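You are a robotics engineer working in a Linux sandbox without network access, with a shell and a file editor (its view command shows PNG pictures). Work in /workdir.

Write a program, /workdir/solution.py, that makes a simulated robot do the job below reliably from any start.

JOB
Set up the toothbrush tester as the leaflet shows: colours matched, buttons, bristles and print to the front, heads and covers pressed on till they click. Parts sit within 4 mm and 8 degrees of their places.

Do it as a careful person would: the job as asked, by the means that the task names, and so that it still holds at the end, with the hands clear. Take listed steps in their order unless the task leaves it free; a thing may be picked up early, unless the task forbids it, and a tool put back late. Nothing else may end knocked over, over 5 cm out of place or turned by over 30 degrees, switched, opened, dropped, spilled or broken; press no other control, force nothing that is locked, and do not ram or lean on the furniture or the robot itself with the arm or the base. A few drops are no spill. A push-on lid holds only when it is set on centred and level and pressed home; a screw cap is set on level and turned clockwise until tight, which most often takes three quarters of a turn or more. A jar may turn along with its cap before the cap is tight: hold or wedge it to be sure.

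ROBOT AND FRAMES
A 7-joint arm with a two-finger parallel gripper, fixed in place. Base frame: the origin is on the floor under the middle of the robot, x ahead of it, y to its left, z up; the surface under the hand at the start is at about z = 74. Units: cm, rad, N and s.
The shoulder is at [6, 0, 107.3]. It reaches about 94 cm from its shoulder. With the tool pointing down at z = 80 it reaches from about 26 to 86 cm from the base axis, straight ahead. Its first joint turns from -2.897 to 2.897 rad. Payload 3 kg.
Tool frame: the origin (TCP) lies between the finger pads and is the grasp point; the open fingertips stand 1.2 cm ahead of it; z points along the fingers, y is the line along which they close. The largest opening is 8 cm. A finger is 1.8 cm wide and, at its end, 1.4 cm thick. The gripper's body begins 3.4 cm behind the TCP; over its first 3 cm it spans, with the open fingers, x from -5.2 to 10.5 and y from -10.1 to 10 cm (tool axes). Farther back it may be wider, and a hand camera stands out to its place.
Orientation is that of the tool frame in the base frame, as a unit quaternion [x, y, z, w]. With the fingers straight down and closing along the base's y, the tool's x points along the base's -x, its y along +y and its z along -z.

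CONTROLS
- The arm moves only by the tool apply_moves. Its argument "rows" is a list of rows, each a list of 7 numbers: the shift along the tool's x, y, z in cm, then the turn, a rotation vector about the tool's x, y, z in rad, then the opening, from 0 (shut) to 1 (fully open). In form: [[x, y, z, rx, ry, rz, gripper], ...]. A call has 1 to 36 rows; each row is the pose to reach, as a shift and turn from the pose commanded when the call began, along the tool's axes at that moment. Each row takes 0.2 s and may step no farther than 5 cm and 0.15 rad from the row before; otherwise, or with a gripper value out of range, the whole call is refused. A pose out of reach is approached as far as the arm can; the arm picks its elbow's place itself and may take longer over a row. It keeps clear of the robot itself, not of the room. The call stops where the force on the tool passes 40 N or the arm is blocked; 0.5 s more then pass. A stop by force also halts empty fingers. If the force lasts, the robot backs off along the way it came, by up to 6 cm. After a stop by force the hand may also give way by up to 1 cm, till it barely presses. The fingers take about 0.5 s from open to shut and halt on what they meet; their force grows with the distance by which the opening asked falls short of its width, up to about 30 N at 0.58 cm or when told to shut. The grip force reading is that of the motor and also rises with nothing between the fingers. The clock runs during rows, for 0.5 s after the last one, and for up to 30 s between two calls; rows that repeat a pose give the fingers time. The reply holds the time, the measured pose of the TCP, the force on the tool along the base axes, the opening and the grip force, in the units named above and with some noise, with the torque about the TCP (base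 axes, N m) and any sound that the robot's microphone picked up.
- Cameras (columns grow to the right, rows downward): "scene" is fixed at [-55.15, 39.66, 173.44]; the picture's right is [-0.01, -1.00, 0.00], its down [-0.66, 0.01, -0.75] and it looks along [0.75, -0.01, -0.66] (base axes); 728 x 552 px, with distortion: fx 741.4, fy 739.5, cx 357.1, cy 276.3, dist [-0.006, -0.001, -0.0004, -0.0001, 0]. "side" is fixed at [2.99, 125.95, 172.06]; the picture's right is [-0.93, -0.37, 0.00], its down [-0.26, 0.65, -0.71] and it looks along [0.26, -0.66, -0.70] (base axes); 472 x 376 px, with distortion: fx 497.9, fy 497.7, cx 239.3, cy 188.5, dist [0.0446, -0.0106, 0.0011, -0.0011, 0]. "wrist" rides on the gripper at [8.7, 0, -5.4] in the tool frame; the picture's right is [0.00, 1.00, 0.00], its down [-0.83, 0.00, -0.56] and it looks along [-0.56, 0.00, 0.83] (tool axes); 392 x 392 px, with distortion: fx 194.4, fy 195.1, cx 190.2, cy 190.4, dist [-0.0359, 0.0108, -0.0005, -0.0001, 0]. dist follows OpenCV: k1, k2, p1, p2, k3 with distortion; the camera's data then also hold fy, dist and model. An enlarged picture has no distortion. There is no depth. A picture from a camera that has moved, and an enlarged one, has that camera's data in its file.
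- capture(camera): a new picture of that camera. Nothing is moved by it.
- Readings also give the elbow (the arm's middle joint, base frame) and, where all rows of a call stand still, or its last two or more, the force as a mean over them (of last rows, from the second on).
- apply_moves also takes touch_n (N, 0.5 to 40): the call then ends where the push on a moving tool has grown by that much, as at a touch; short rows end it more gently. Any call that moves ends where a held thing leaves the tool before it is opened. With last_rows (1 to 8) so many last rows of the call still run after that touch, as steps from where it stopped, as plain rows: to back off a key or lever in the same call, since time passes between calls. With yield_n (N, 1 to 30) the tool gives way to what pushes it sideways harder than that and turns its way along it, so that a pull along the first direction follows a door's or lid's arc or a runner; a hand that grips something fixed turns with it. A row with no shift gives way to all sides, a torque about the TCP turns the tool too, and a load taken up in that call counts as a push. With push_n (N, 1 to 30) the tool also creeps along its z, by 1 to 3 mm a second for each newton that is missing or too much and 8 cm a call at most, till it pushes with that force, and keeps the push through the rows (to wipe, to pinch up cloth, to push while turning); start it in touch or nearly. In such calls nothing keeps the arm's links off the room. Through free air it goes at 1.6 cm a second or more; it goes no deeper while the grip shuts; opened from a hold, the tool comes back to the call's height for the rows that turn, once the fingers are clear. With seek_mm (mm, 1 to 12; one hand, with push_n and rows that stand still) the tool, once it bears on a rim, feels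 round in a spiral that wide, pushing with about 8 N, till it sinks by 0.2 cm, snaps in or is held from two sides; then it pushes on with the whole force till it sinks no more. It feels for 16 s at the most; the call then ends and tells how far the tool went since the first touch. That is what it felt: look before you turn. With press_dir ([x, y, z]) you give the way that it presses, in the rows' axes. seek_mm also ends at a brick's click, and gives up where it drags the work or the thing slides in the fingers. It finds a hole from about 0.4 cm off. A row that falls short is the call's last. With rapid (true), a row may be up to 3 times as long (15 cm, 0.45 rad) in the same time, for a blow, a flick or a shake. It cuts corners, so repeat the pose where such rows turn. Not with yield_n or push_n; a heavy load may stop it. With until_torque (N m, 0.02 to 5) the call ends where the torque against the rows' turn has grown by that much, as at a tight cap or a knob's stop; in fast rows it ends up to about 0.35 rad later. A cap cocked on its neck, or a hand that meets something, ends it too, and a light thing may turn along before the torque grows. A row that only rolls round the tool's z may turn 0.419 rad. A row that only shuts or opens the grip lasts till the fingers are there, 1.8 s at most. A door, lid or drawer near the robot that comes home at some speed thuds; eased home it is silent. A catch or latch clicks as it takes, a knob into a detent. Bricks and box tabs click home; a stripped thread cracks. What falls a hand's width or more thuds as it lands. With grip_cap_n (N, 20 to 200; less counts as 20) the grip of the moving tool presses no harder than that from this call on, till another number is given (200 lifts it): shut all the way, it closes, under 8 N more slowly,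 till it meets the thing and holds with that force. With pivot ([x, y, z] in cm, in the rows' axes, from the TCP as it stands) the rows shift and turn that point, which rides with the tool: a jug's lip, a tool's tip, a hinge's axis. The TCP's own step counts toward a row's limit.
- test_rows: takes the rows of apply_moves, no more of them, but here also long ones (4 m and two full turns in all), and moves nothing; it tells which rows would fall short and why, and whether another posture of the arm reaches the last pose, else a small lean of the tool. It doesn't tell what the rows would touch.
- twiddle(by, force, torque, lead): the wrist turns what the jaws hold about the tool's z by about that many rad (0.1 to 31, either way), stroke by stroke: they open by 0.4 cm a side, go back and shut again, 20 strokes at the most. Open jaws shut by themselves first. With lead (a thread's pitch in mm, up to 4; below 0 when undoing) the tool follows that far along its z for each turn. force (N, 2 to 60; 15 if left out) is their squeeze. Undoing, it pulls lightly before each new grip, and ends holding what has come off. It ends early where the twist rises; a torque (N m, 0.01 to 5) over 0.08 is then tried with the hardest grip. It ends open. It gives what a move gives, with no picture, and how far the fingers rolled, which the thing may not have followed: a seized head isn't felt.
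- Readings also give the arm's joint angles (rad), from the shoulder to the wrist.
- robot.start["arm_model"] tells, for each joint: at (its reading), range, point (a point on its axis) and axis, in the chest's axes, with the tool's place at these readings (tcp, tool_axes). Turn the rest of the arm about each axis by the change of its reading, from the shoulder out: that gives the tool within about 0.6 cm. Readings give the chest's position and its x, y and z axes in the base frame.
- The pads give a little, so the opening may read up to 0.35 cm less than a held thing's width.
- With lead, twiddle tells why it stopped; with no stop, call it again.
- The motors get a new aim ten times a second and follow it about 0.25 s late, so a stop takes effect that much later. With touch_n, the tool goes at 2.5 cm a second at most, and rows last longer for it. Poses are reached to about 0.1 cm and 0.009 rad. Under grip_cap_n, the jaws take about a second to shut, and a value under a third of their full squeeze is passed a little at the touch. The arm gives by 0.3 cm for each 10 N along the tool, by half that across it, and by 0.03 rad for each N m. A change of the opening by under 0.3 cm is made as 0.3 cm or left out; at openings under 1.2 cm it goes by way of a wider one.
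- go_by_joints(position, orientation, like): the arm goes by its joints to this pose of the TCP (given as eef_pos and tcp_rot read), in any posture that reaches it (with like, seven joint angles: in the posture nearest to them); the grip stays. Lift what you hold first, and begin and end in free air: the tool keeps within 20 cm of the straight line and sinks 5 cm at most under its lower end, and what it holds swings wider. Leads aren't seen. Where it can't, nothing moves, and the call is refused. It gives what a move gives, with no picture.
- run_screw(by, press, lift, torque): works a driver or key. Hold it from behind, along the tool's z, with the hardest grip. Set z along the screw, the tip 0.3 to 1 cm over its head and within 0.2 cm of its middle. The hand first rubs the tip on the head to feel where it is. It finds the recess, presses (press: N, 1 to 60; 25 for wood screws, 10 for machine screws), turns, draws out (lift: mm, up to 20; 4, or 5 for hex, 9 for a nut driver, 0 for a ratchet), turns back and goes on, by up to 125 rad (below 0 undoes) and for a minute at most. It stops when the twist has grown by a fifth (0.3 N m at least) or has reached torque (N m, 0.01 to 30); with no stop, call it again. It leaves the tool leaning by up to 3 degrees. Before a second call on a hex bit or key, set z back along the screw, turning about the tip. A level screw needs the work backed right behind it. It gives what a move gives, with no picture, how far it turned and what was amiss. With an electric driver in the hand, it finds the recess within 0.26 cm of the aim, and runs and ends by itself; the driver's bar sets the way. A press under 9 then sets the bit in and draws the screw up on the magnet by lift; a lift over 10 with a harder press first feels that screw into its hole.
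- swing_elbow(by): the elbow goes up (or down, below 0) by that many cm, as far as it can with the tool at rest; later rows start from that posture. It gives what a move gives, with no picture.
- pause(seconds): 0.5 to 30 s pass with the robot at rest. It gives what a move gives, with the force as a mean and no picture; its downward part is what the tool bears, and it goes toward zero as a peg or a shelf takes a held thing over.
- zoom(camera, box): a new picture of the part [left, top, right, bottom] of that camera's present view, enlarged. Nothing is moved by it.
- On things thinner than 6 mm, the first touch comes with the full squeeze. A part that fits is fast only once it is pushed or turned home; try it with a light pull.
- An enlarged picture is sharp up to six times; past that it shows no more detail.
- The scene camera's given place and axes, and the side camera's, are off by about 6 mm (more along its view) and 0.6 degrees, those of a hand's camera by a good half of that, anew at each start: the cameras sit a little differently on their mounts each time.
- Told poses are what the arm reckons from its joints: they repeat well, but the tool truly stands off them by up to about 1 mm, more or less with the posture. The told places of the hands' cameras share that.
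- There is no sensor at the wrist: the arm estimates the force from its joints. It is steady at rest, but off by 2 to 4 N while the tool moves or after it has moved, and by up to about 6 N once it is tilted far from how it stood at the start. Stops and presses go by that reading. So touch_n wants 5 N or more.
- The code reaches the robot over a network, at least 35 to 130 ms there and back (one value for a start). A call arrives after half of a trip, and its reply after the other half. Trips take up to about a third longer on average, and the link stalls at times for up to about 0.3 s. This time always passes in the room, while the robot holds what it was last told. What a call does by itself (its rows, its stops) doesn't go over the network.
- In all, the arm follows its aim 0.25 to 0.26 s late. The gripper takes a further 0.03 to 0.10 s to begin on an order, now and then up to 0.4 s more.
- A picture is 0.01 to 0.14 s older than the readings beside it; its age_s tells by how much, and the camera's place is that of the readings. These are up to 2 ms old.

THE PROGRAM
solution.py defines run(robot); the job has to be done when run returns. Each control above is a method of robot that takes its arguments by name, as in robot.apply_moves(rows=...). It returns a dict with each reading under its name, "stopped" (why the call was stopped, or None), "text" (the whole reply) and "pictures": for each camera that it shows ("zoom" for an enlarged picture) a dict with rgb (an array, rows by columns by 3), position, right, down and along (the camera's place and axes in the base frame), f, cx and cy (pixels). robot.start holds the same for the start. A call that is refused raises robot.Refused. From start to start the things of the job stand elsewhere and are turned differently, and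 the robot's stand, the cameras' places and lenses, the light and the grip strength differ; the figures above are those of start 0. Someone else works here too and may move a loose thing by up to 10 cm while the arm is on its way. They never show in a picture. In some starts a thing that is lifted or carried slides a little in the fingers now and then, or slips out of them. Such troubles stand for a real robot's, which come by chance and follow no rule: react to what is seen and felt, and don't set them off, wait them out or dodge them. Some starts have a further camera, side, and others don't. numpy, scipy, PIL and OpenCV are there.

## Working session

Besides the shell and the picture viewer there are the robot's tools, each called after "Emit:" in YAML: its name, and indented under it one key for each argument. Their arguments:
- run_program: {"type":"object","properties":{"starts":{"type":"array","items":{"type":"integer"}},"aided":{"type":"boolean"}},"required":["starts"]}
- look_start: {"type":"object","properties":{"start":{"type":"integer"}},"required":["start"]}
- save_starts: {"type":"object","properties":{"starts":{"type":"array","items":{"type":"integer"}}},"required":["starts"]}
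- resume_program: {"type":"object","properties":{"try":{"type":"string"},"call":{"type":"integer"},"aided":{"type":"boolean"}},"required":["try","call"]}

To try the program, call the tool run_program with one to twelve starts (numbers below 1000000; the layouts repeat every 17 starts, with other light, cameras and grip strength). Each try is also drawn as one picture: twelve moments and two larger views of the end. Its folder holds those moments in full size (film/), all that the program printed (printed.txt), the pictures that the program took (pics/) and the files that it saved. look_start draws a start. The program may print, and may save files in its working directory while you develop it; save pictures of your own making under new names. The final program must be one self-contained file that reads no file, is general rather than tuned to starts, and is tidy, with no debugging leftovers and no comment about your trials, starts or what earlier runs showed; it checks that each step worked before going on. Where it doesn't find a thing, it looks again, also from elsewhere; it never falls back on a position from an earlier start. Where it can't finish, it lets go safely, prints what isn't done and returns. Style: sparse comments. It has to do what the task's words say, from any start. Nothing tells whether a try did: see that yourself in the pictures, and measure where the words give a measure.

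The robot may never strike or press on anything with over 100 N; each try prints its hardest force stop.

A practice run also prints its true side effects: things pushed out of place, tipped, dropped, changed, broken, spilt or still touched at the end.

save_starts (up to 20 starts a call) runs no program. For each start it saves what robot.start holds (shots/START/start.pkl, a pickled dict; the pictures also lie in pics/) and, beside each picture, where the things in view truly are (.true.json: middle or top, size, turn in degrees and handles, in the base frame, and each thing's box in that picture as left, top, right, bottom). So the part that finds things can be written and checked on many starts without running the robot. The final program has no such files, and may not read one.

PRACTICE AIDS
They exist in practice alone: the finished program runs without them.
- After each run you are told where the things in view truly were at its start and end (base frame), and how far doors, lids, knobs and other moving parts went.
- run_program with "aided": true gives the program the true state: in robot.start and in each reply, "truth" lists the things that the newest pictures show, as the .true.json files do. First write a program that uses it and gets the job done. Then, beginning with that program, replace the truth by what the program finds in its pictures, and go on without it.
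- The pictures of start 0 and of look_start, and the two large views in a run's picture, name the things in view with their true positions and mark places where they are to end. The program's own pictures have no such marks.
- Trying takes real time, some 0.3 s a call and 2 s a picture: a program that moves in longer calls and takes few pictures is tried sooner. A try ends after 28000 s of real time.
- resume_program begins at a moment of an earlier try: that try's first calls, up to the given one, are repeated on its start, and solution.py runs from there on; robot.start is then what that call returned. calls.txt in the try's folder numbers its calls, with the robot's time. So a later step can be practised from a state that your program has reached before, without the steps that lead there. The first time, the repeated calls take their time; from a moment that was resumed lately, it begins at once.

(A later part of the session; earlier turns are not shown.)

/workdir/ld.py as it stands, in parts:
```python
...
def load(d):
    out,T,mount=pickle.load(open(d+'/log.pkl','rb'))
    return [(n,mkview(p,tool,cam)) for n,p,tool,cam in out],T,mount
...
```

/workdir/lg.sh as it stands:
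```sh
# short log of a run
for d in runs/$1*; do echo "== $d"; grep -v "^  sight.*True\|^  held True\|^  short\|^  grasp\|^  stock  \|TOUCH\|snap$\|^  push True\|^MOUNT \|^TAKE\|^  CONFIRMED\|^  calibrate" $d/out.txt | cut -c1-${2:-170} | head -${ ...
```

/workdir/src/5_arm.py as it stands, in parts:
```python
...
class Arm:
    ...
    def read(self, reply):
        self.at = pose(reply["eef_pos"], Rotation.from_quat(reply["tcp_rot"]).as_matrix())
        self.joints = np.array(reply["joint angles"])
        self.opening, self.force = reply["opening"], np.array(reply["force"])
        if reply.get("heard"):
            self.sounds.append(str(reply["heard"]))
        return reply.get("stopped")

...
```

```bash
cd /workdir; sed -i 's/\\|^  calibrate"/\\|^  calibrate\\|^  limbs gap [1-9][0-9]\\|^  limbs gap [4-9]\\|examined err.*tilt 0\\.[0-9].0 \\|^REGRIP\\|^MOUNT_CARD\\|^SET_DOWN card\\|is set up"/' lg.sh; sh lg.sh 022 180 30
```

```text
== runs/022_start170
the labels could not be read
  sight cradle False err [-5.07  1.64 -0.  ] yaw -1.1 tilt 0.0/0 share 0.03 v24
the cradle is not where it seemed to be
SURVEY call 92
   [144] {} z 84.85 F [-1.4, 0.8, -1.3] op 0.0 in row 8: the held thing left the tool 
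  !! fell short 144 [-10.17  -5.42  -2.12] [ 0.27  0.05 -1.12] q [ 0.96  0.09 -0.03  2.61 -0.07  0.64 -0.22] model [ 0.91  0.3   0.    2.32 -0.45  0.6  -1.07] -3.491]
chest position: [0.01, -0.01, 107.31]
chest axes: [[1.0, 0.0, 0.0], [0.0, 1.0, 0.0], [0.0, 0.0, 1.0]]
stopped in row 8: the held thing left the tool; the commanded pose is now the measured one
the cradle slipped out
SURVEY call 144
   [371] {} z 80.47 F [-0.4, -0.1, -2.1] op 0.0 in row 7: the held thing left the tool 
the teal cover slipped out
SURVEY call 371
  stock pink cover err [-0.6   0.58  0.05] yaw -30.4 tilt 0.0/0 share 0.98 v115
  examined err [-0.11  0.07  0.05] yaw -27.9 tilt 89.8/90 up [-0.01  1.    0.  ] share 0.94 v118
   [410] {} z 99.61 F [-1.5, 0.6, -1.0] op 0.0 in row 7: the held thing left the tool thud
  !! fell short 410 [ 27.65 -23.4   19.68] [ 0.02 -1.53  0.6 ] q [-0.04 -0.25 -0.02  2.63  1.    0.91  1.04] model [ 0.96  0.52  0.    1.42  0.14  2.02 -2.97] t position: [0.01, -0
chest axes: [[1.0, 0.0, 0.0], [0.0, 1.0, 0.0], [0.0, 0.0, 1.0]]
heard: thud
stopped in row 7: the held thing left the tool; the commanded pose is now the measured one
the teal cover slipped out
SURVEY call 410
   !! teal head cover [45.7, -26.6, 8.5] -59.0 -> [112.4, 4.2, 1.6] -155.0 tilt 155
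   [411] {} z 102.61 F [0.9, 0.7, -0.5] op 0.0  thud, thud
  stock teal cover None; pink cover err [-0.45  0.48  0.05] yaw -28.7 tilt 0.0/0 share 0.97 v125
  stock teal cover None share 0.99 v131
the teal cover was not found
SURVEY call 447
  stock teal cover None; pink cover err [-0.55  0.51  0.05] yaw -30.6 tilt 0.0/0 share 0.99 v136
== runs/022_start171
   [321] {} z 104.5 F [1.1, -0.6, 0.5] op 0.0 in row 11: the held thing left the tool thud, thud
  !! fell short 321 [-11.63 -12.67   2.66] [ 0.35 -0.02  1.38] q [ 0.45 -0.32  0.05  2.48  0.29  1.04 -1.87] model [ 0.81 -0.05  0.    2.28 -0.01  0.66  0.03] 0.0, -0.01, 107.29]
chest axes: [[1.0, 0.0, -0.0001], [0.0, 1.0, 0.0], [0.0001, 0.0, 1.0]]
heard: thud, thud
stopped in row 11: the held thing left the tool; the commanded pose is now the measured one
the black cover slipped out
SURVEY call 321
   !! black head cover [18.9, 37.3, 75.8] 19.0 -> [21.7, 34.4, 1.5] -125.0 tilt 101
   [322] {} z 107.57 F [-0.1, 1.0, 0.5] op 0.0  thud
   !! black head cover [21.7, 34.4, 1.5] -125.0 -> [20.8, 35.7, 0.9] 139.0 tilt 90
  stock black cover None share 1.00 v101
  stock black cover None share 1.00 v105
the black cover was not found
SURVEY call 351
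  stock black cover None share 1.00 v110
  stock black cover None share 1.00 v114
the black cover was not found
SURVEY call 381
  stock black cover None share 1.00 v119
  stock black cover None share 1.00 v123
the black cover was not found
SURVEY call 411
  stock black cover None share 1.00 v128
  stock black cover None share 1.00 v132
the black cover was not found
SURVEY call 441
  stock black cover None share 1.00 v137
  stock black cover None share 1.00 v141
the black cover was not found
SURVEY call 472
== runs/022_start174
  held False op 0.31 slip [-0.05  0.02 -0.1 ] [-0.04  0.01  0.11] err [-0.05  0.05  0.07] yaw -0.4 tilt 0.7/1 share 0.89 v106
  held False op 0.31 slip [-0.05  0.02 -0.11] [0.3  0.01 0.34] err [0.06 0.14 0.03] yaw -0.1 tilt 0.1/0 share 0.83 v107
END calls 394 t 667.5 done 13
== runs/022_start175
Traceback (most recent call last):
  File "solution.py", line 1778, in w
    try: step(*a)
         ~~~~^^^^
  File "solution.py", line 1301, in prepare
    views = self.overview()
  File "solution.py", line 1280, in overview
    if any(self.view_from(apply(T, target), front, elevation, distance + more) for more in (0, 7)):
       ~~~^^^^^^^^^^^^^^^^^^^^^^^^^^^^^^^^^^^^^^^^^^^^^^^^^^^^^^^^^^^^^^^^^^^^^^^^^^^^^^^^^^^^^^^^
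  File "solution.py", line 1280, in <genexpr>
    if any(self.view_from(apply(T, target), front, elevation, distance + more) for more in (0, 7)):
           ~~~~~~~~~~~~~~^^^^^^^^^^^^^^^^^^^^^^^^^^^^^^^^^^^^^^^^^^^^^^^^^^^^^
  File "solution.py", line 1247, in view_from
    return self.planner.clearance(station, 8, surfaces, self.held and (self.held, self.grip)) > 2 and self.go(station)
                                                                                                      ~~~~~~~^^^^^^^^^
  File "solution.py", line 1201, in go
    arrived = arm.through(stations) and arm.raise_elbow() and (np.allclose(stations[-1], goal) or arm.through([goal]))
                                        ~~~~~~~~~~~~~~~^^
  File "solution.py", line 820, in raise_elbow
    return all(self.by_joints(self.aim, start + (goal - start) * (k + 1) / count) for k in range(count))
  File "solution.py", line 820, in <genexpr>
    return all(self.by_joints(self.aim, start + (goal - start) * (k + 1) / count) for k in range(count))
               ~~~~~~~~~~~~~~^^^^^^^^^^^^^^^^^^^^^^^^^^^^^^^^^^^^^^^^^^^^^^^^^^^^
  File "solution.py", line 809, in by_joints
    stopped = self.read(self.robot.go_by_joints(position=T[:3, 3].tolist(), like=like.tolist(),
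                        ~~~~~~~~~~~~~~~~~~~~~~~^^^^^^^^^^^^^^^^^^^^^^^^^^^^^^^^^^^^^^^^^^^^^^^^
  File "solution.py", line 1709, in g
    r=f(**k); S['n']+=1; S['t']=r.get('time_s',S['t']); S['text']=r.get('text','') if name=='apply_moves' else S.get('text','')
== runs/022_start176
  held False op 0.29 slip [0.03 0.   0.01] [ 0.08  0.06 -0.06] err [ 0.01  0.02 -0.01] yaw -0.1 tilt 0.1/0 share 0.87 v107
  held False op 0.29 slip [-0.03  0.   -0.08] [-0.02 -0.    0.  ] err [-0.02  0.06  0.05] yaw 0.1 tilt 0.3/0 share 0.77 v108
  held False op 0.29 slip [-0.03  0.   -0.08] [-0.14  0.   -0.02] err [-0.03  0.02  0.11] yaw 0.1 tilt 7.3/7 share 0.81 v109
  held False op 0.29 slip [-0.03  0.   -0.08] [-0.15  0.   -0.02] err [-0.03 -0.02  0.06] yaw 0.1 tilt 7.6/8 share 0.90 v111
END calls 373 t 596.9 done 13
== runs/022_start177
Traceback (most recent call last):
  File "solution.py", line 1778, in w
    try: step(*a)
         ~~~~^^^^
  File "solution.py", line 1300, in prepare
    self.find_plinth()
    ~~~~~~~~~~~~~~~~^^
  File "solution.py", line 1266, in find_plinth
    if self.view_from(middle, bearing + np.pi, 1.35, 46):
       ~~~~~~~~~~~~~~^^^^^^^^^^^^^^^^^^^^^^^^^^^^^^^^^^^
  File "solution.py", line 1247, in view_from
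    return self.planner.clearance(station, 8, surfaces, self.held and (self.held, self.grip)) > 2 and self.go(station)
                                                                                                      ~~~~~~~^^^^^^^^^
  File "solution.py", line 1201, in go
    arrived = arm.through(stations) and arm.raise_elbow() and (np.allclose(stations[-1], goal) or arm.through([goal]))
                                        ~~~~~~~~~~~~~~~^^
  File "solution.py", line 820, in raise_elbow
    return all(self.by_joints(self.aim, start + (goal - start) * (k + 1) / count) for k in range(count))
  File "solution.py", line 820, in <genexpr>
    return all(self.by_joints(self.aim, start + (goal - start) * (k + 1) / count) for k in range(count))
               ~~~~~~~~~~~~~~^^^^^^^^^^^^^^^^^^^^^^^^^^^^^^^^^^^^^^^^^^^^^^^^^^^^
  File "solution.py", line 809, in by_joints
    stopped = self.read(self.robot.go_by_joints(position=T[:3, 3].tolist(), like=like.tolist(),
                        ~~~~~~~~~~~~~~~~~~~~~~~^^^^^^^^^^^^^^^^^^^^^^^^^^^^^^^^^^^^^^^^^^^^^^^^
  File "solution.py", line 1709, in g
    r=f(**k); S['n']+=1; S['t']=r.get('time_s',S['t']); S['text']=r.get('text','') if name=='apply_moves' else S.get('text','')
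== runs/022_start178
  examined err [-0.04 -0.11 -0.11] yaw 0.8 tilt 1.2/0 up [ 0.02 -0.01  1.  ] share 1.00 v20
FREE cradle call 66 t 118.6
SET_DOWN teal handle call 72 t 139.8
SET_DOWN pink handle call 86 t 168.2
SET_DOWN black handle call 100 t 196.7
  examined err [-0.05 -0.11 -0.12] yaw 0.8 tilt 1.3/0 up [ 0.02 -0.01  1.  ] share 0.81 v28
END calls 456 t 801.5 done 13
== runs/022_start179
  stock pink cover err [0.5  0.34 0.05] yaw 19.0 tilt 0.0/0 share 1.00 v5
the fingers did not get round the cradle
SURVEY call 50
  stock pink cover err [0.65 0.57 0.05] yaw -24.8 tilt 0.0/0 share 1.00 v17
END calls 416 t 692.8 done 13
== runs/022_start180
   [89] {} z 87.03 F [0.4, 0.5, 0.2] op 0.0 in row 6: the held thing left the tool thud
  !! fell short 89 [ 41.58 -18.75  -0.07] [-0.    0.    1.41] q [ 1.66  0.62 -0.03  1.71  0.03  0.81 -0.58] model [0.9  0.35 0.   2.17 0.01 0.62 0.11] st position: [-0.0, -0.01, 10
chest axes: [[1.0, 0.0, 0.0], [0.0, 1.0, 0.0], [0.0, 0.0, 1.0]]
heard: thud
stopped in row 6: the held thing left the tool; the commanded pose is now the measured one
the cradle slipped out
SURVEY call 89
  examined err [-0.07  0.14 -0.03] yaw -0.5 tilt 3.0/0 up [ 0.05 -0.    1.  ] share 0.94 v33
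SET_DOWN cradle call 124 t 208.6
  examined err [0.   0.15 0.05] yaw 0.1 tilt 1.5/0 up [0.02 0.01 1.  ] share 0.92 v39
END calls 433 t 712.0 done 13
== runs/022_start183
   !! poster holder [81.8, 27.2, 75.3] -73.0 -> [80.0, 26.7, 75.4] -75.0 tilt 2
  held False op 0.3 slip [-0.03  0.06  0.  ] [ 0.11 -0.02  0.11] err [-0.03  0.08 -0.05] yaw 0.1 tilt 0.3/0 share 0.88 v110
  UNSEATED card err [-0.26  0.27 -1.06] yaw -0.5 tilt 0.5/2 share 0.51 v118
  examined err [ 0.02  0.11 -0.03] yaw 0.0 tilt 2.2/2 up [ 0.   -0.04  1.  ] share 0.96 v121
  held False op 0.3 slip [-0.05  0.06 -0.09] [ 0.03 -0.   -0.02] err [-0.09  0.06  0.08] yaw -0.3 tilt 2.3/2 share 0.81 v123
  held False op 0.3 slip [-0.05  0.06 -0.09] [-0.1  -0.    0.01] err [-0.09  0.04  0.11] yaw -0.1 tilt 0.0/0 share 0.88 v124
  held False op 0.3 slip [-0.03  0.06 -0.04] [-0.03 -0.    0.1 ] err [ 0.01 -0.02  0.  ] yaw -0.0 tilt 0.3/0 share 0.85 v125
END calls 440 t 764.6 done 13
== runs/022_start184
  sight cradle False err [-5.93 -1.79 -0.  ] yaw 0.1 tilt 0.0/0 share 0.22 v19
the cradle is not where it seemed to be
SURVEY call 78
  stock pink cover err [0.44 0.53 0.05] yaw 42.5 tilt 0.0/0 share 0.98 v27
  held False op 0.3 slip [-0.03  0.02 -0.05] [-0.23 -0.01 -0.1 ] err [0.07 0.11 0.08] yaw 0.1 tilt 0.2/0 share 0.83 v119
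  held False op 0.3 slip [-0.03  0.03 -0.04] [-0.19 -0.01 -0.07] err [0.01 0.09 0.07] yaw -0.3 tilt 7.5/7 share 0.85 v120
  held False op 0.3 slip [-0.03  0.03 -0.04] [-0.07 -0.01 -0.09] err [0.05 0.15 0.1 ] yaw -0.1 tilt 7.3/7 share 0.82 v122
END calls 434 t 758.4 done 13
== runs/022_start185
  limbs gap 2.8 dev 0.3 q [ 1.11  1.13  0.04  1.07 -0.04  0.93 -2.4 ]
   [132] {} z 96.35 F [-0.9, 0.9, -1.7] op 0.0 in row 11: the held thing left the tool thud
  !! fell short 132 [ 1.45 -1.88 -0.13] [ 0.   -0.    0.01] q [ 0.96 -0.03 -0.07  2.4   0.01  0.76  0.08] model [ 0.85 -0.07  0.    2.46  0.01  0.76  0.06] ion: [-0.0, -0.01, 107.3
chest axes: [[1.0, 0.0, 0.0], [0.0, 1.0, -0.0001], [0.0, 0.0001, 1.0]]
heard: thud
stopped in row 11: the held thing left the tool; the commanded pose is now the measured one
the pink handle slipped out
SURVEY call 132
   !! pink toothbrush handle [43.1, 32.0, 77.0] -172.0 -> [30.7, 7.7, 1.4] -90.0 tilt 90
   [133] {} z 99.41 F [-1.2, 1.8, -1.2] op 0.0  thud
  stock pink handle None; pink cover err [-0.61 -0.08  0.05] yaw 29.7 tilt 0.0/0 share 0.99 v48
  stock pink handle None share 0.94 v52
the pink handle was not found
SURVEY call 159
  stock pink handle err [27.9  20.84 80.6 ] yaw -136.0 tilt 0.0/90; pink head err [ 10.79 -11.31  -0.05] yaw -3.0 tilt 0.0/0; pink cover None share 1.00 v57
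  stock pink handle err [27.75 21.14 80.6 ] yaw -136.0 tilt 0.0/90; pink head err [ -3.83 -28.52  -0.05] yaw -3.0 tilt 0.0/0; pink cover err [-0.62  0.19  0.05] yaw 29.1 tilt 0.0/0
  sight pink handle False err [27.75 21.14 80.6 ] yaw -136.0 tilt 0.0/90 share 0.21 v62
the pink handle is not where it seemed to be
SURVEY call 197
  stock pink handle err [25.95 21.59 80.6 ] yaw -136.0 tilt 0.0/90; pink head err [ 11.02 -11.2   -0.05] yaw -3.0 tilt 0.0/0; pink cover None share 0.99 v70
  stock pink handle None share 0.93 v74
the pink handle was not found
SURVEY call 224
  stock pink handle None share 0.99 v79
  stock pink handle None share 0.95 v83
the pink handle was not found
SURVEY call 252
  stock pink handle err [27.9  20.84 80.6 ] yaw -136.0 tilt 0.0/90; pink head err [ 11.24 -11.42  -0.05] yaw -3.0 tilt 0.0/0; pink cover None share 0.99 v88
  stock pink handle err [27.75 21.14 80.6 ] yaw -136.0 tilt 0.0/90; pink head err [ 11.47 -11.42  -0.05] yaw -3.0 tilt 0.0/0; pink cover None share 0.93 v92
  sight pink handle False err [27.75 21.14 80.6 ] yaw -136.0 tilt 0.0/90 share 0.22 v93
```

```bash
cd /workdir; grep -h -A2 "^robot_link.Refused\|Refused:" runs/022*/out.txt | cut -c1-250 | sort | uniq -c | head; python - <<'E'
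import glob,re,numpy as np
for d in sorted(glob.glob('runs/0[12]*/out.txt')):
    part=None; last=None
    for l in open(d):
        if l.startswith('TAKE'): part=l.split(' call')[0][5:]; last=np.zeros(6); step='lift'
        if l.startswith(('MOUNT','SET_DOWN','REGRIP')): step=l.split()[0]
        if 'TOUCH' in l: step='touch'
        m=re.match(r'  held \w+ op (\S+) slip \[(.*?)\] \[(.*?)\]',l)
        if m and part!='card' and last is not None:
            v=np.array((m[2]+' '+m[3]).split(),float); dv=v-last; last=v
            if (abs(dv[:3]).max()>0.3 or abs(dv[3:]).max()>4): print(d[5:-8],part,step,'op',m[1],dv.round(2))
        if 'left the tool' in l and l.startswith('   ['): print(d[5:-8],part,step,'DROP',l.strip()[:70])
E
```

```text
      1   calibrate 0.26 [-0.13 -0.01  0.14] [-0.25 -0.01  0.04] err [0.   0.04 0.11] yaw -0.0 tilt 0.0/0 
      4 --
      5 Refused: it found no way there; nothing moved
      3 Traceback (most recent call last):
      5 it found no way there; nothing moved
      1 not done: cradle, cradle, cradle, teal handle, pink handle, black handle, teal head, pink head, black head, teal cover, pink cover, black cover, card
015_start104 cradle lift DROP [35] {} z 82.23 F [0.3, -0.2, 0.0] op 0.0 in row 9: the held thing lef
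017_start104 pink cover lift DROP [249] {} z 80.91 F [-0.7, 0.3, -1.7] op 0.0 in row 8: the held thing l
017_start107 cradle MOUNT DROP [35] {} z 84.34 F [1.9, -0.1, 0.0] op 0.0 in row 6: the held thing lef
017_start108 teal handle lift op 0.34 [-0.1   0.07  2.71  0.07  0.58 -0.42]
017_start108 teal handle MOUNT op 0.34 [ 0.12 -0.01 -0.05  0.13 -0.44  4.4 ]
017_start108 card touch DROP [408] {} z 124.21 F [-2.3, 1.5, 1.7] op 0.0 in row 9: the held thing l
019_start15 pink handle lift op 0.34 [-0.32  0.02  1.49 -0.04  3.62 -0.17]
019_start15 pink handle MOUNT op 0.34 [ 0.18  0.    0.86  0.13 -2.51 -0.08]
019_start15 teal head MOUNT op 0.76 [ 0.06  0.    0.32 -0.18  0.98 -0.68]
019_start15 teal cover lift op 1.88 [ 0.5   0.04 -0.26 -0.13 -2.35  0.15]
021_start12 black cover touch op 1.9 [-0.43  0.06 -0.    0.16  0.88  0.38]
021_start16 black handle MOUNT op 2.29 [ 0.    0.    0.15 -0.05  0.09  4.85]
022_start170 cradle MOUNT DROP [144] {} z 84.85 F [-1.4, 0.8, -1.3] op 0.0 in row 8: the held thing l
022_start170 teal cover lift DROP [371] {} z 80.47 F [-0.4, -0.1, -2.1] op 0.0 in row 7: the held thing 
022_start170 teal cover MOUNT DROP [410] {} z 99.61 F [-1.5, 0.6, -1.0] op 0.0 in row 7: the held thing l
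022_start171 black cover MOUNT DROP [321] {} z 104.5 F [1.1, -0.6, 0.5] op 0.0 in row 11: the held thing l
022_start175 teal cover MOUNT DROP [278] {} z 104.2 F [-0.8, 0.0, -1.4] op 0.0 in row 13: the held thing 
022_start180 cradle MOUNT DROP [89] {} z 87.03 F [0.4, 0.5, 0.2] op 0.0 in row 6: the held thing left
022_start180 pink head lift op 0.83 [ 0.06  0.05 -0.04  0.53 -0.32  6.73]
022_start180 pink head MOUNT op 0.83 [ 0.02  0.07 -0.05  1.05  0.44 -6.27]
022_start183 teal head lift op 0.82 [-0.05  0.04 -0.01  0.72  0.61  4.95]
022_start183 teal head MOUNT op 0.82 [ 0.13  0.06 -0.09  0.62 -0.69 -4.97]
022_start183 pink head lift op 0.82 [ 0.09  0.05 -0.08  0.86 -0.99  5.1 ]
022_start183 pink head MOUNT op 0.82 [-0.05  0.05  0.    0.59  0.67 -4.67]
022_start185 teal handle MOUNT op 2.28 [-0.07 -0.    0.13 -0.15  0.2   4.61]
022_start185 pink handle MOUNT DROP [132] {} z 96.35 F [-0.9, 0.9, -1.7] op 0.0 in row 11: the held thing 
022_start185 black handle MOUNT op 2.28 [-0.07 -0.01  0.11 -0.14  0.16  4.24]
022_start185 black cover MOUNT DROP [559] {} z 93.62 F [-0.5, 1.0, 0.0] op 0.0 in row 5: the held thing le
022_start185 black cover lift op 2.05 [-1.27 -0.03  0.84  0.28  9.84 -0.11]
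022_start185 black cover MOUNT DROP [666] {} z 104.76 F [-2.2, 0.2, -0.4] op 0.0 in row 29: the held thing
```

```bash
cd /workdir; grep -v "^  File\|^    \|^  sight.*True\|^  held True\|^  grasp\|TOUCH\|snap$\|^  push True\|^MOUNT \|^  CONFIRMED\|^chest\|^heard\|^stopped" runs/022_start175/out.txt | cut -c1-200 | sed -n '1,50p'; echo; grep -B6 -A2 "did not get round" runs/022_start179/out.txt | cut -c1-200
```

```text
Traceback (most recent call last):
Refused: it found no way there; nothing moved
it found no way there; nothing moved
  calibrate 0.26 [-0.13 -0.01  0.14] [-0.25 -0.01  0.04] err [0.   0.04 0.11] yaw -0.0 tilt 0.0/0 
  stock  share 1.00 v10
TAKE cradle call 57 t 89.4
TAKE cradle call 77 t 127.6
TAKE cradle call 97 t 157.8
TAKE teal handle call 118 t 186.1
TAKE pink handle call 139 t 217.1
TAKE black handle call 161 t 246.7
TAKE teal head call 184 t 281.9
TAKE pink head call 212 t 324.2
TAKE black head call 240 t 365.8
TAKE teal cover call 267 t 405.4
   [278] {} z 104.2 F [-0.8, 0.0, -1.4] op 0.0 in row 13: the held thing left the tool thud
  !! fell short 278 [-8.1  12.15 -0.17] [-0.   -0.    0.21] q [ 0.58  0.05  0.18  2.08 -0.02  1.02 -0.23] model [0.98 0.24 0.   1.82 0.   1.08 0.2 ] st position: [-0.0, 0.0, 107.31]
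the teal cover slipped out
SURVEY call 278
   !! teal head cover [45.6, 37.0, 75.6] 7.0 -> [45.0, 38.1, 74.9] 23.0 tilt 90
  stock  share 1.00 v90
TAKE teal cover call 296 t 449.5
  examined err [-0.01  0.    0.09] yaw 0.4 tilt 90.2/90 up [-0.  1. -0.] share 0.81 v93
FREE teal cover call 304 t 465.4
DRAG teal cover call 304 t 465.4
  !! fell short 312 [-0.15 -0.02 -2.03] [-0.  0.  0.] q [ 0.64  0.08  0.08  2.49  0.09  0.51 -0.75] model [ 0.72  0.03  0.    2.48  0.09  0.57 -0.75] 0.508, -0.75]
elbow: [14.2, 7.01, 138.11]
joints allow a turn about the tool's z of: [2.793, -2.793]
the arm was stopped on its way
SURVEY call 312
  stock  share 1.00 v98
TAKE teal cover call 330 t 516.9
  examined err [ 0.02 -0.01  0.07] yaw 0.0 tilt 90.0/90 up [-0.  1. -0.] share 0.83 v101
FREE teal cover call 339 t 533.4
DRAG teal cover call 339 t 533.4
  !! fell short 347 [-0.24  0.11 -2.51] [ 0.  0. -0.] q [ 0.35  0.11  0.36  2.48  0.04  0.5  -0.71] model [ 0.72  0.04  0.    2.47  0.09  0.57 -0.75] 501, -0.712]
elbow: [15.42, 6.51, 137.92]
joints allow a turn about the tool's z of: [2.793, -2.967]
the arm was stopped on its way
SURVEY call 347
  stock  share 1.00 v106
TAKE teal cover call 366 t 587.7
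  examined err [0.01 0.03 0.09] yaw -0.8 tilt 89.1/90 up [-0.03  1.    0.02] share 0.75 v109
FREE teal cover call 375 t 604.1
the teal cover is hemmed in
SURVEY call 375
  stock  share 1.00 v114
TAKE teal cover call 392 t 635.8
  examined err [-0.01  0.03  0.11] yaw -0.7 tilt 89.1/90 up [0.   1.   0.02] share 0.85 v117
FREE teal cover call 401 t 652.6

  calibrate 0.22 [-0.64  0.12  0.17] [ 0.31 -0.05  0.17] err [ 0.05 -0.04  0.13] yaw 0.1 tilt 0.0/0 
  stock pink cover err [0.5  0.34 0.05] yaw 19.0 tilt 0.0/0 share 1.00 v5
TAKE cradle call 41 t 68.7
  sight cradle True err [ 0.12 -0.04  0.  ] yaw 0.3 tilt 0.0/0 share 1.00 v12
the fingers did not get round the cradle
SURVEY call 50
  stock pink cover err [0.65 0.57 0.05] yaw -24.8 tilt 0.0/0 share 1.00 v17
```

```bash
cd /workdir; python - <<'E'
import pickle,numpy as np
np.set_printoptions(precision=2,suppress=True,linewidth=200)
for d,a,b in (('022_start175',303,313),('022_start179',41,51),('022_start177',0,12)):
    calls=open(f'runs/{d}/calls.txt').read().split('\n')
    print(d)
    for n,q,p,r in pickle.load(open(f'runs/{d}/q.pkl','rb')):
        if a<=n<=b: print(n,np.array(p),np.array(r),np.array(q))
    print([c for c in calls if c and c[0].isdigit() and a<=int(c.split()[0])<=b])
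E
head -c 600 runs/022_start179/calls.txt
```

```text
022_start175
303 [ 46.89  39.81 102.1 ] [-0.34  0.93 -0.06 -0.15] [0.76 0.31 0.01 1.74 0.02 1.41 0.06]
305 [ 46.89  39.81 102.11] [-0.34  0.93 -0.06 -0.15] [0.76 0.3  0.01 1.75 0.02 1.41 0.06]
306 [ 45.44  38.38 102.19] [-0.37  0.92  0.04  0.12] [ 0.76 -0.04  0.02  2.33 -0.01  0.6   0.03]
307 [45.44 38.35 83.29] [-0.37  0.92  0.04  0.12] [ 0.79  0.38 -0.02  2.38 -0.01  0.13  0.02]
308 [45.47 38.38 78.27] [-0.36  0.92  0.05  0.11] [ 0.77  0.52  0.    2.34 -0.    0.04  0.02]
309 [45.47 38.4  77.96] [-0.36  0.92  0.05  0.11] [ 0.77  0.52  0.    2.34 -0.    0.03  0.02]
310 [42.28 35.17 75.95] [-0.37  0.92  0.05  0.11] [ 0.76  0.52  0.    2.47 -0.01 -0.1   0.02]
311 [42.3  35.18 81.97] [-0.37  0.92  0.05  0.11] [ 0.76  0.34  0.01  2.52 -0.01  0.04  0.02]
312 [42.21 32.39 90.23] [-0.64  0.77  0.03  0.03] [ 0.64  0.08  0.08  2.49  0.09  0.51 -0.75]
313 [42.26 32.34 93.28] [-0.64  0.77  0.03  0.03] [ 0.64  0.01  0.08  2.48  0.09  0.59 -0.75]
['303 465.4 s apply_moves', '304 465.4 s zoom', '305 471.5 s apply_moves', '306 473.9 s apply_moves', '307 476.1 s apply_moves', '308 478.2 s apply_moves', '309 479.9 s apply_moves', '310 483.6 s apply_moves', '311 486.8 s apply_moves', '312 490.2 s apply_moves', '313 491.3 s apply_moves']
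022_start179
42 [ 64.73 -29.28  95.26] [ 0.33  0.94  0.04 -0.12] [-0.65  0.61  0.23  1.48 -0.08  1.31  0.26]
43 [ 64.83 -29.31  95.34] [ 0.33  0.94  0.04 -0.12] [-0.47  0.59 -0.01  1.48  0.06  1.31  0.18]
44 [ 64.8  -29.31  82.56] [ 0.33  0.94  0.04 -0.12] [-0.46  0.78 -0.02  1.52  0.07  1.09  0.16]
46 [ 64.92 -29.41  82.08] [ 0.32  0.94  0.04 -0.12] [-0.46  0.79 -0.01  1.51  0.06  1.08  0.14]
47 [ 64.88 -29.33  76.49] [ 0.32  0.94  0.04 -0.12] [-0.46  0.89 -0.01  1.49  0.07  1.01  0.14]
48 [ 64.9  -29.31  76.51] [ 0.32  0.94  0.04 -0.12] [-0.46  0.89 -0.01  1.48  0.07  1.02  0.14]
49 [ 64.9  -29.31  76.51] [ 0.32  0.94  0.04 -0.12] [-0.46  0.89 -0.01  1.48  0.07  1.02  0.14]
50 [ 64.87 -29.28  82.49] [ 0.32  0.94  0.04 -0.12] [-0.46  0.78 -0.02  1.51  0.07  1.1   0.14]
51 [ 64.84 -29.26  85.47] [ 0.32  0.94  0.04 -0.12] [-0.46  0.73 -0.02  1.52  0.07  1.14  0.14]
['41 68.8 s zoom', '42 77.7 s apply_moves', '43 78.8 s go_by_joints', '44 80.6 s apply_moves', '45 80.7 s zoom', '46 81.9 s apply_moves', '47 85.1 s apply_moves', '48 87.0 s apply_moves', '49 88.6 s apply_moves', '50 90.5 s apply_moves', '51 91.7 s apply_moves']
022_start177
2 [  3.23  39.74 114.  ] [0. 1. 0. 0.] [ 1.11 -0.56  0.44  2.39  0.24  1.28  1.42]
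3 [ -3.6   52.06 114.  ] [ 0.73 -0.68  0.08  0.07] [1.26 0.05 0.5  1.8  0.   1.52 0.12]
4 [ -3.59  52.06 114.01] [ 0.73 -0.68  0.08  0.08] [1.58 0.04 0.17 1.8  0.02 1.52 0.11]
5 [ -3.62  52.07 111.78] [ 0.73 -0.68  0.08  0.08] [1.57 0.05 0.17 1.85 0.02 1.46 0.11]
7 [-30.8   42.2  111.79] [ 0.89 -0.45  0.1   0.05] [ 1.52  0.21  0.84  1.72 -0.12  1.49  0.18]
8 [-30.77  42.2  114.02] [ 0.89 -0.45  0.1   0.05] [ 1.47  0.21  0.9   1.67 -0.13  1.55  0.19]
9 [ -3.62  52.04 114.  ] [ 0.73 -0.68  0.08  0.07] [ 1.11  0.06  0.65  1.8  -0.01  1.52  0.13]
10 [ -3.63  52.04 114.02] [ 0.73 -0.68  0.08  0.07] [1.33 0.05 0.43 1.8  0.   1.52 0.12]
11 [ -3.62  52.05 114.02] [ 0.73 -0.68  0.08  0.07] [1.65 0.04 0.09 1.8  0.02 1.52 0.1 ]
12 [ -3.61  52.06 111.76] [ 0.73 -0.68  0.08  0.07] [1.65 0.05 0.1  1.85 0.02 1.46 0.1 ]
['1 0.1 s capture', '2 1.9 s apply_moves', '3 6.7 s apply_moves', '4 8.2 s go_by_joints', '5 9.2 s apply_moves', '6 9.4 s zoom', '7 13.4 s apply_moves', '8 14.5 s apply_moves', '9 17.7 s apply_moves', '10 19.0 s go_by_joints', '11 20.3 s go_by_joints', '12 21.3 s apply_moves']
1 0.1 s capture
2 1.6 s apply_moves
3 5.2 s apply_moves
4 6.2 s apply_moves
5 6.2 s zoom
6 11.1 s apply_moves
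7 12.7 s go_by_joints
8 13.7 s apply_moves
9 13.7 s zoom
10 16.3 s apply_moves
11 17.3 s apply_moves
12 17.3 s zoom
13 20.3 s apply_moves
14 21.4 s go_by_joints
15 21.5 s zoom
16 23.7 s apply_moves
17 25.4 s apply_moves
18 25.5 s zoom
19 28.1 s apply_moves
20 29.3 s go_by_joints
21 29.4 s zoom
22 34.4 s apply_moves
23 35.7 s go_by_joints
24 37.7 s apply_moves
25 37.7 s zoom
26 42.9 s apply_moves
27 43.8 s go_by_joints
28 43.9 s zoom
29 51.7 s apply_moves
30 51.8 s zoom
31 54.7 s apply_
```

```bash
cd /workdir; grep -h -A12 "left the tool" runs/022_start185/out.txt | grep -v "^chest\|^stopped\|^heard\|fell short\|stock" | cut -c1-170 | sed -n '12,60p'; python - <<'E'
import pickle,numpy as np
np.set_printoptions(precision=1,suppress=True,linewidth=200)
for d,ns in (('022_start170',(144,371,410)),('022_start171',(321,)),('022_start175',(278,)),('022_start185',(132,559,666)),('022_start180',(89,))):
    Q=pickle.load(open(f'runs/{d}/q.pkl','rb'))
    for i,(n,q,p,r) in enumerate(Q):
        if n in ns: print(d,n,np.array(Q[i-1][2]),'->',np.array(p))
E
sed -n 46,54p runs/022_start179/calls.txt | tr '\n' ';'; sed -n 72,82p runs/022_start179/calls.txt | tr '\n' ';'
```

```text
the black cover slipped out
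SURVEY call 559
   !! black head cover [45.8, 18.4, 75.4] 146.0 -> [44.8, 18.3, 74.9] 120.0 tilt 90
TAKE black cover call 587 t 992.2
the black cover is not where it seemed to be
SURVEY call 597
TAKE black cover call 625 t 1060.0
the black cover was not found
--
   [666] {} z 104.76 F [-2.2, 0.2, -0.4] op 0.0 in row 29: the held thing left the tool thud
the black cover slipped out
SURVEY call 666
   !! black head cover [50.4, 22.2, 75.7] -57.0 -> [48.5, 17.7, 74.9] -131.0 tilt 90
TAKE black cover call 695 t 1181.3
  examined err [-0.03 -0.04  0.04] yaw -0.5 tilt 90.2/90 up [-0.02  1.   -0.  ] share 0.91 v224
  sight black cover True err [-0.05 -0.01  0.04] yaw -0.4 tilt 90.2/90 share 0.86 v225
  grasp [0.   0.83 1.44] yaw 90 lean 0.98 opening 1.86 share 0.91 v225
  held True op 1.86 slip [-0.02 -0.    0.02] [-0.14  0.06 -0.01] err [-0.01  0.04 -0.05] yaw -0.4 tilt 90.2/90 share 0.88 v226
MOUNT black cover call 714 t 1223.3
  held True op 1.86 slip [-0.04  0.    0.04] [-0.13  0.29 -0.01] err [-0.04 -0.06 -0.04] yaw -0.0 tilt 0.2/0 share 0.93 v227
022_start170 144 [27.1 28.5 82.5] -> [30.2 31.3 84.8]
022_start170 371 [49.7  9.9 75.9] -> [49.7  9.9 80.5]
022_start170 410 [48.5  6.7 81.8] -> [48.5  6.7 99.6]
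022_start171 321 [41.1 22.  81.9] -> [ 41.3  23.4 104.5]
022_start175 278 [49.7 30.1 81.6] -> [ 46.3  38.1 104.2]
022_start185 132 [33.6 62.9 92.6] -> [36.7 37.9 96.3]
022_start185 559 [48.2 19.4 81.9] -> [48.2 19.4 93.6]
022_start185 666 [44.6 18.3 82. ] -> [ 47.6  30.3 104.8]
022_start180 89 [-3.8 70.6 82.1] -> [ 1.8 67.2 87. ]
46 81.9 s apply_moves;47 85.1 s apply_moves;48 87.0 s apply_moves;49 88.6 s apply_moves;50 90.5 s apply_moves;51 91.7 s apply_moves;52 95.9 s apply_moves;53 98.5 s apply_moves;54 99.7 s apply_moves;72 131.5 s apply_moves;73 134.7 s apply_moves;74 136.5 s apply_moves;75 138.8 s apply_moves;76 138.9 s zoom;77 142.8 s apply_moves;78 143.8 s go_by_joints;79 145.0 s apply_moves;80 145.0 s zoom;81 145.1 s zoom;82 147.2 s apply_moves;
```

View /workdir/runs/022_start175/film.png

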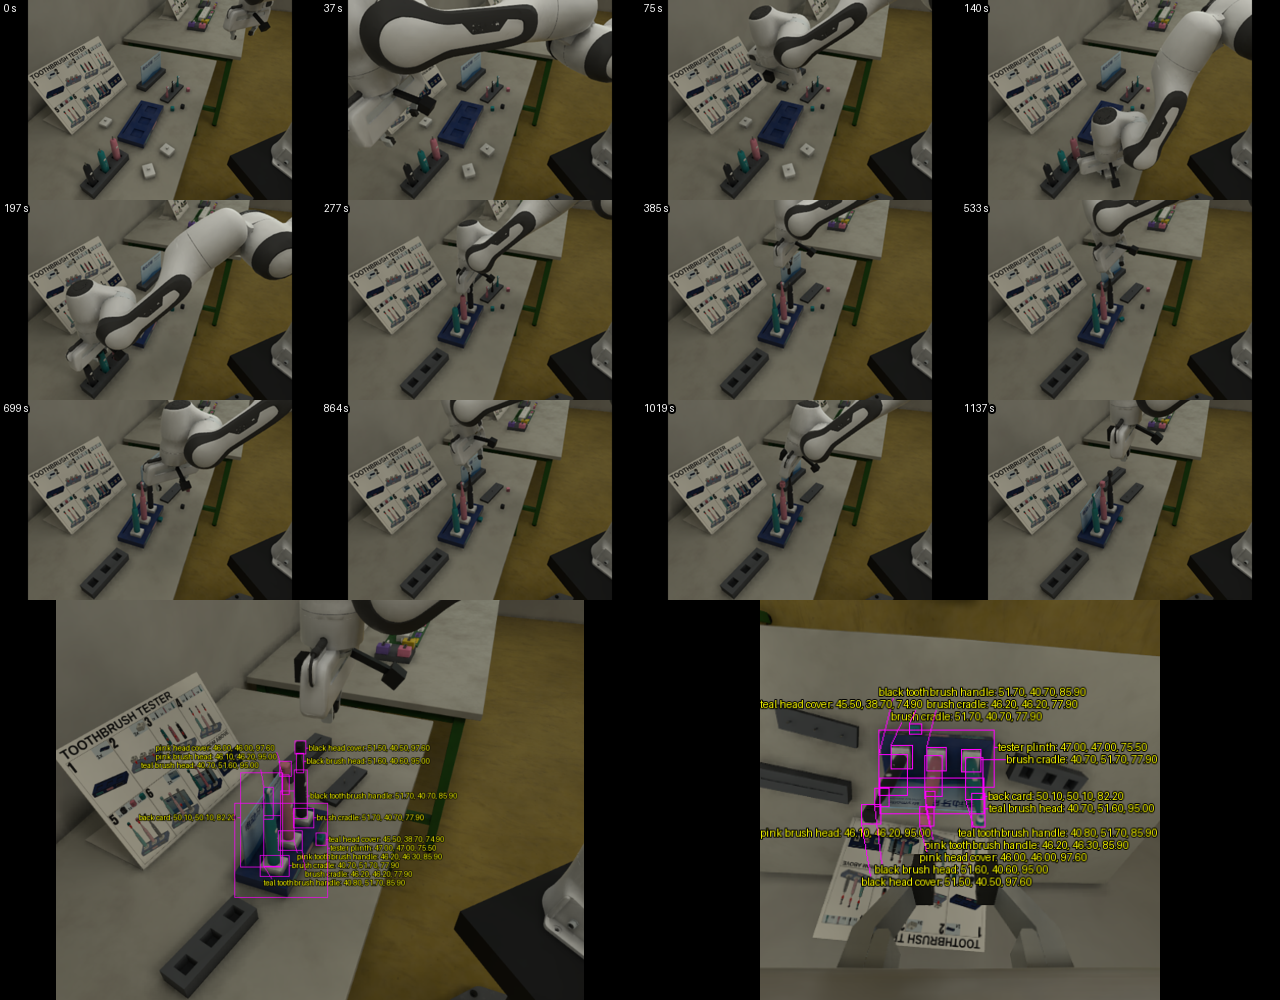

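```bash
cd /workdir; ls; wc -l src/*.py; cat src/1_*.py
```

```text
cal0.py
cal1.py
cal2.py
col.py
dev.py
ed.py
exp.py
expc.py
layouts.pkl
ld.py
lg.sh
lib0.py
m0.npy
meas.py
meas2.py
mk.sh
mont.py
pics
ref.py
runs
sf.py
shots
showlog.py
solution.py
src
src_old1
src_old2
src_old3
start0
t.py
t2.py
tc.py
th.py
tp.py
tpa.sh
ts.py
v
x1.py
x2.py
x3.py
x4.py
x5.py
  113 src/1_geo.py
  118 src/2_shapes.py
  202 src/3_see.py
  262 src/4_find.py
  141 src/5_arm.py
   65 src/6_eye.py
  267 src/7_plan.py
  521 src/8_job.py
 1689 total
"""Sets up the toothbrush tester as its leaflet shows: cradles, handles, heads, covers, back card.

Lengths are in cm and poses are 4x4 matrices. A thing's origin is the middle of its foot, with z up and its
front towards -y.
"""
from dataclasses import dataclass, replace
from functools import cache, lru_cache

import cv2
import numpy as np
from scipy import optimize
from scipy.spatial import ConvexHull
from scipy.spatial.distance import cdist
from scipy.spatial.transform import Rotation

X, Y, Z = np.eye(3)
TABLE = 74.0
COLOURS = ("teal", "pink", "black")


class Trouble(Exception):
    """A step did not work."""


# ---------------------------------------------------------------- geometry

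def pose(p=(0, 0, 0), R=None):
    T = np.eye(4)
    T[:3, 3] = p
    if R is not None:
        T[:3, :3] = R
    return T


def turn(w):
    return cv2.Rodrigues(np.asarray(w, float))[0]


def rotvec(R):
    return Rotation.from_matrix(R[:3, :3]).as_rotvec()


def standing(x, y, z, yaw):
    return pose((x, y, z), turn(yaw * Z))


def shifted(T, d):
    return pose(T[:3, 3] + d, T[:3, :3])


def inverse(T):
    return pose(-T[:3, :3].T @ T[:3, 3], T[:3, :3].T)


def apply(T, points):
    return np.asarray(points, float) @ T[:3, :3].T + T[:3, 3]


def yaw_of(T):
    return np.arctan2(T[1, 0], T[0, 0])


def wrap(a, period=2 * np.pi):
    return (a + period / 2) % period - period / 2


def norm(v):
    return np.linalg.norm(v, axis=-1)


def unit(v):
    return v / norm(v)


def angle(a, b):
    return np.arccos(np.clip(unit(a) @ unit(b), -1, 1))


def down(yaw, tilt=0.0):
    """Tool axes with the camera's side towards yaw; a positive tilt swings the fingers towards that side."""
    return turn(yaw * Z) @ np.diag([1.0, -1, -1]) @ turn(tilt * Y)


def split_twist(R):
    """Splits tool axes into a swing away from straight down and a yaw."""
    axis = np.cross(-Z, R[:3, 2])
    swing = axis / max(norm(axis), 1e-9) * angle(-Z, R[:3, 2])
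    return swing, yaw_of(turn(-swing) @ R[:3, :3])


def box(xs, ys, zs):
    return np.array([[x, y, z] for x in xs for y in ys for z in zs], float)


def slab(a, b, z0, z1):
    return box((-a, a), (-b, b), (z0, z1))


def rounded(a, b, r, z, n=5):
    t = np.linspace(0, np.pi / 2, n)
    quarter = np.c_[a - r + r * np.cos(t), b - r + r * np.sin(t), np.full(n, z)]
    return np.vstack([quarter * (i, j, 1) for i in (-1, 1) for j in (-1, 1)])


def lathe(*rings):
    t = np.linspace(0, 2 * np.pi, 32, endpoint=False)
    return np.vstack([np.c_[r * np.cos(t), r * np.sin(t), np.full(len(t), z)] for z, r in rings])


def disc(z, *rings):
    """Rings (y, radius) about a level axis that runs from front to back at height z."""
    return lathe(*rings)[:, [0, 2, 1]] + z * Z
```

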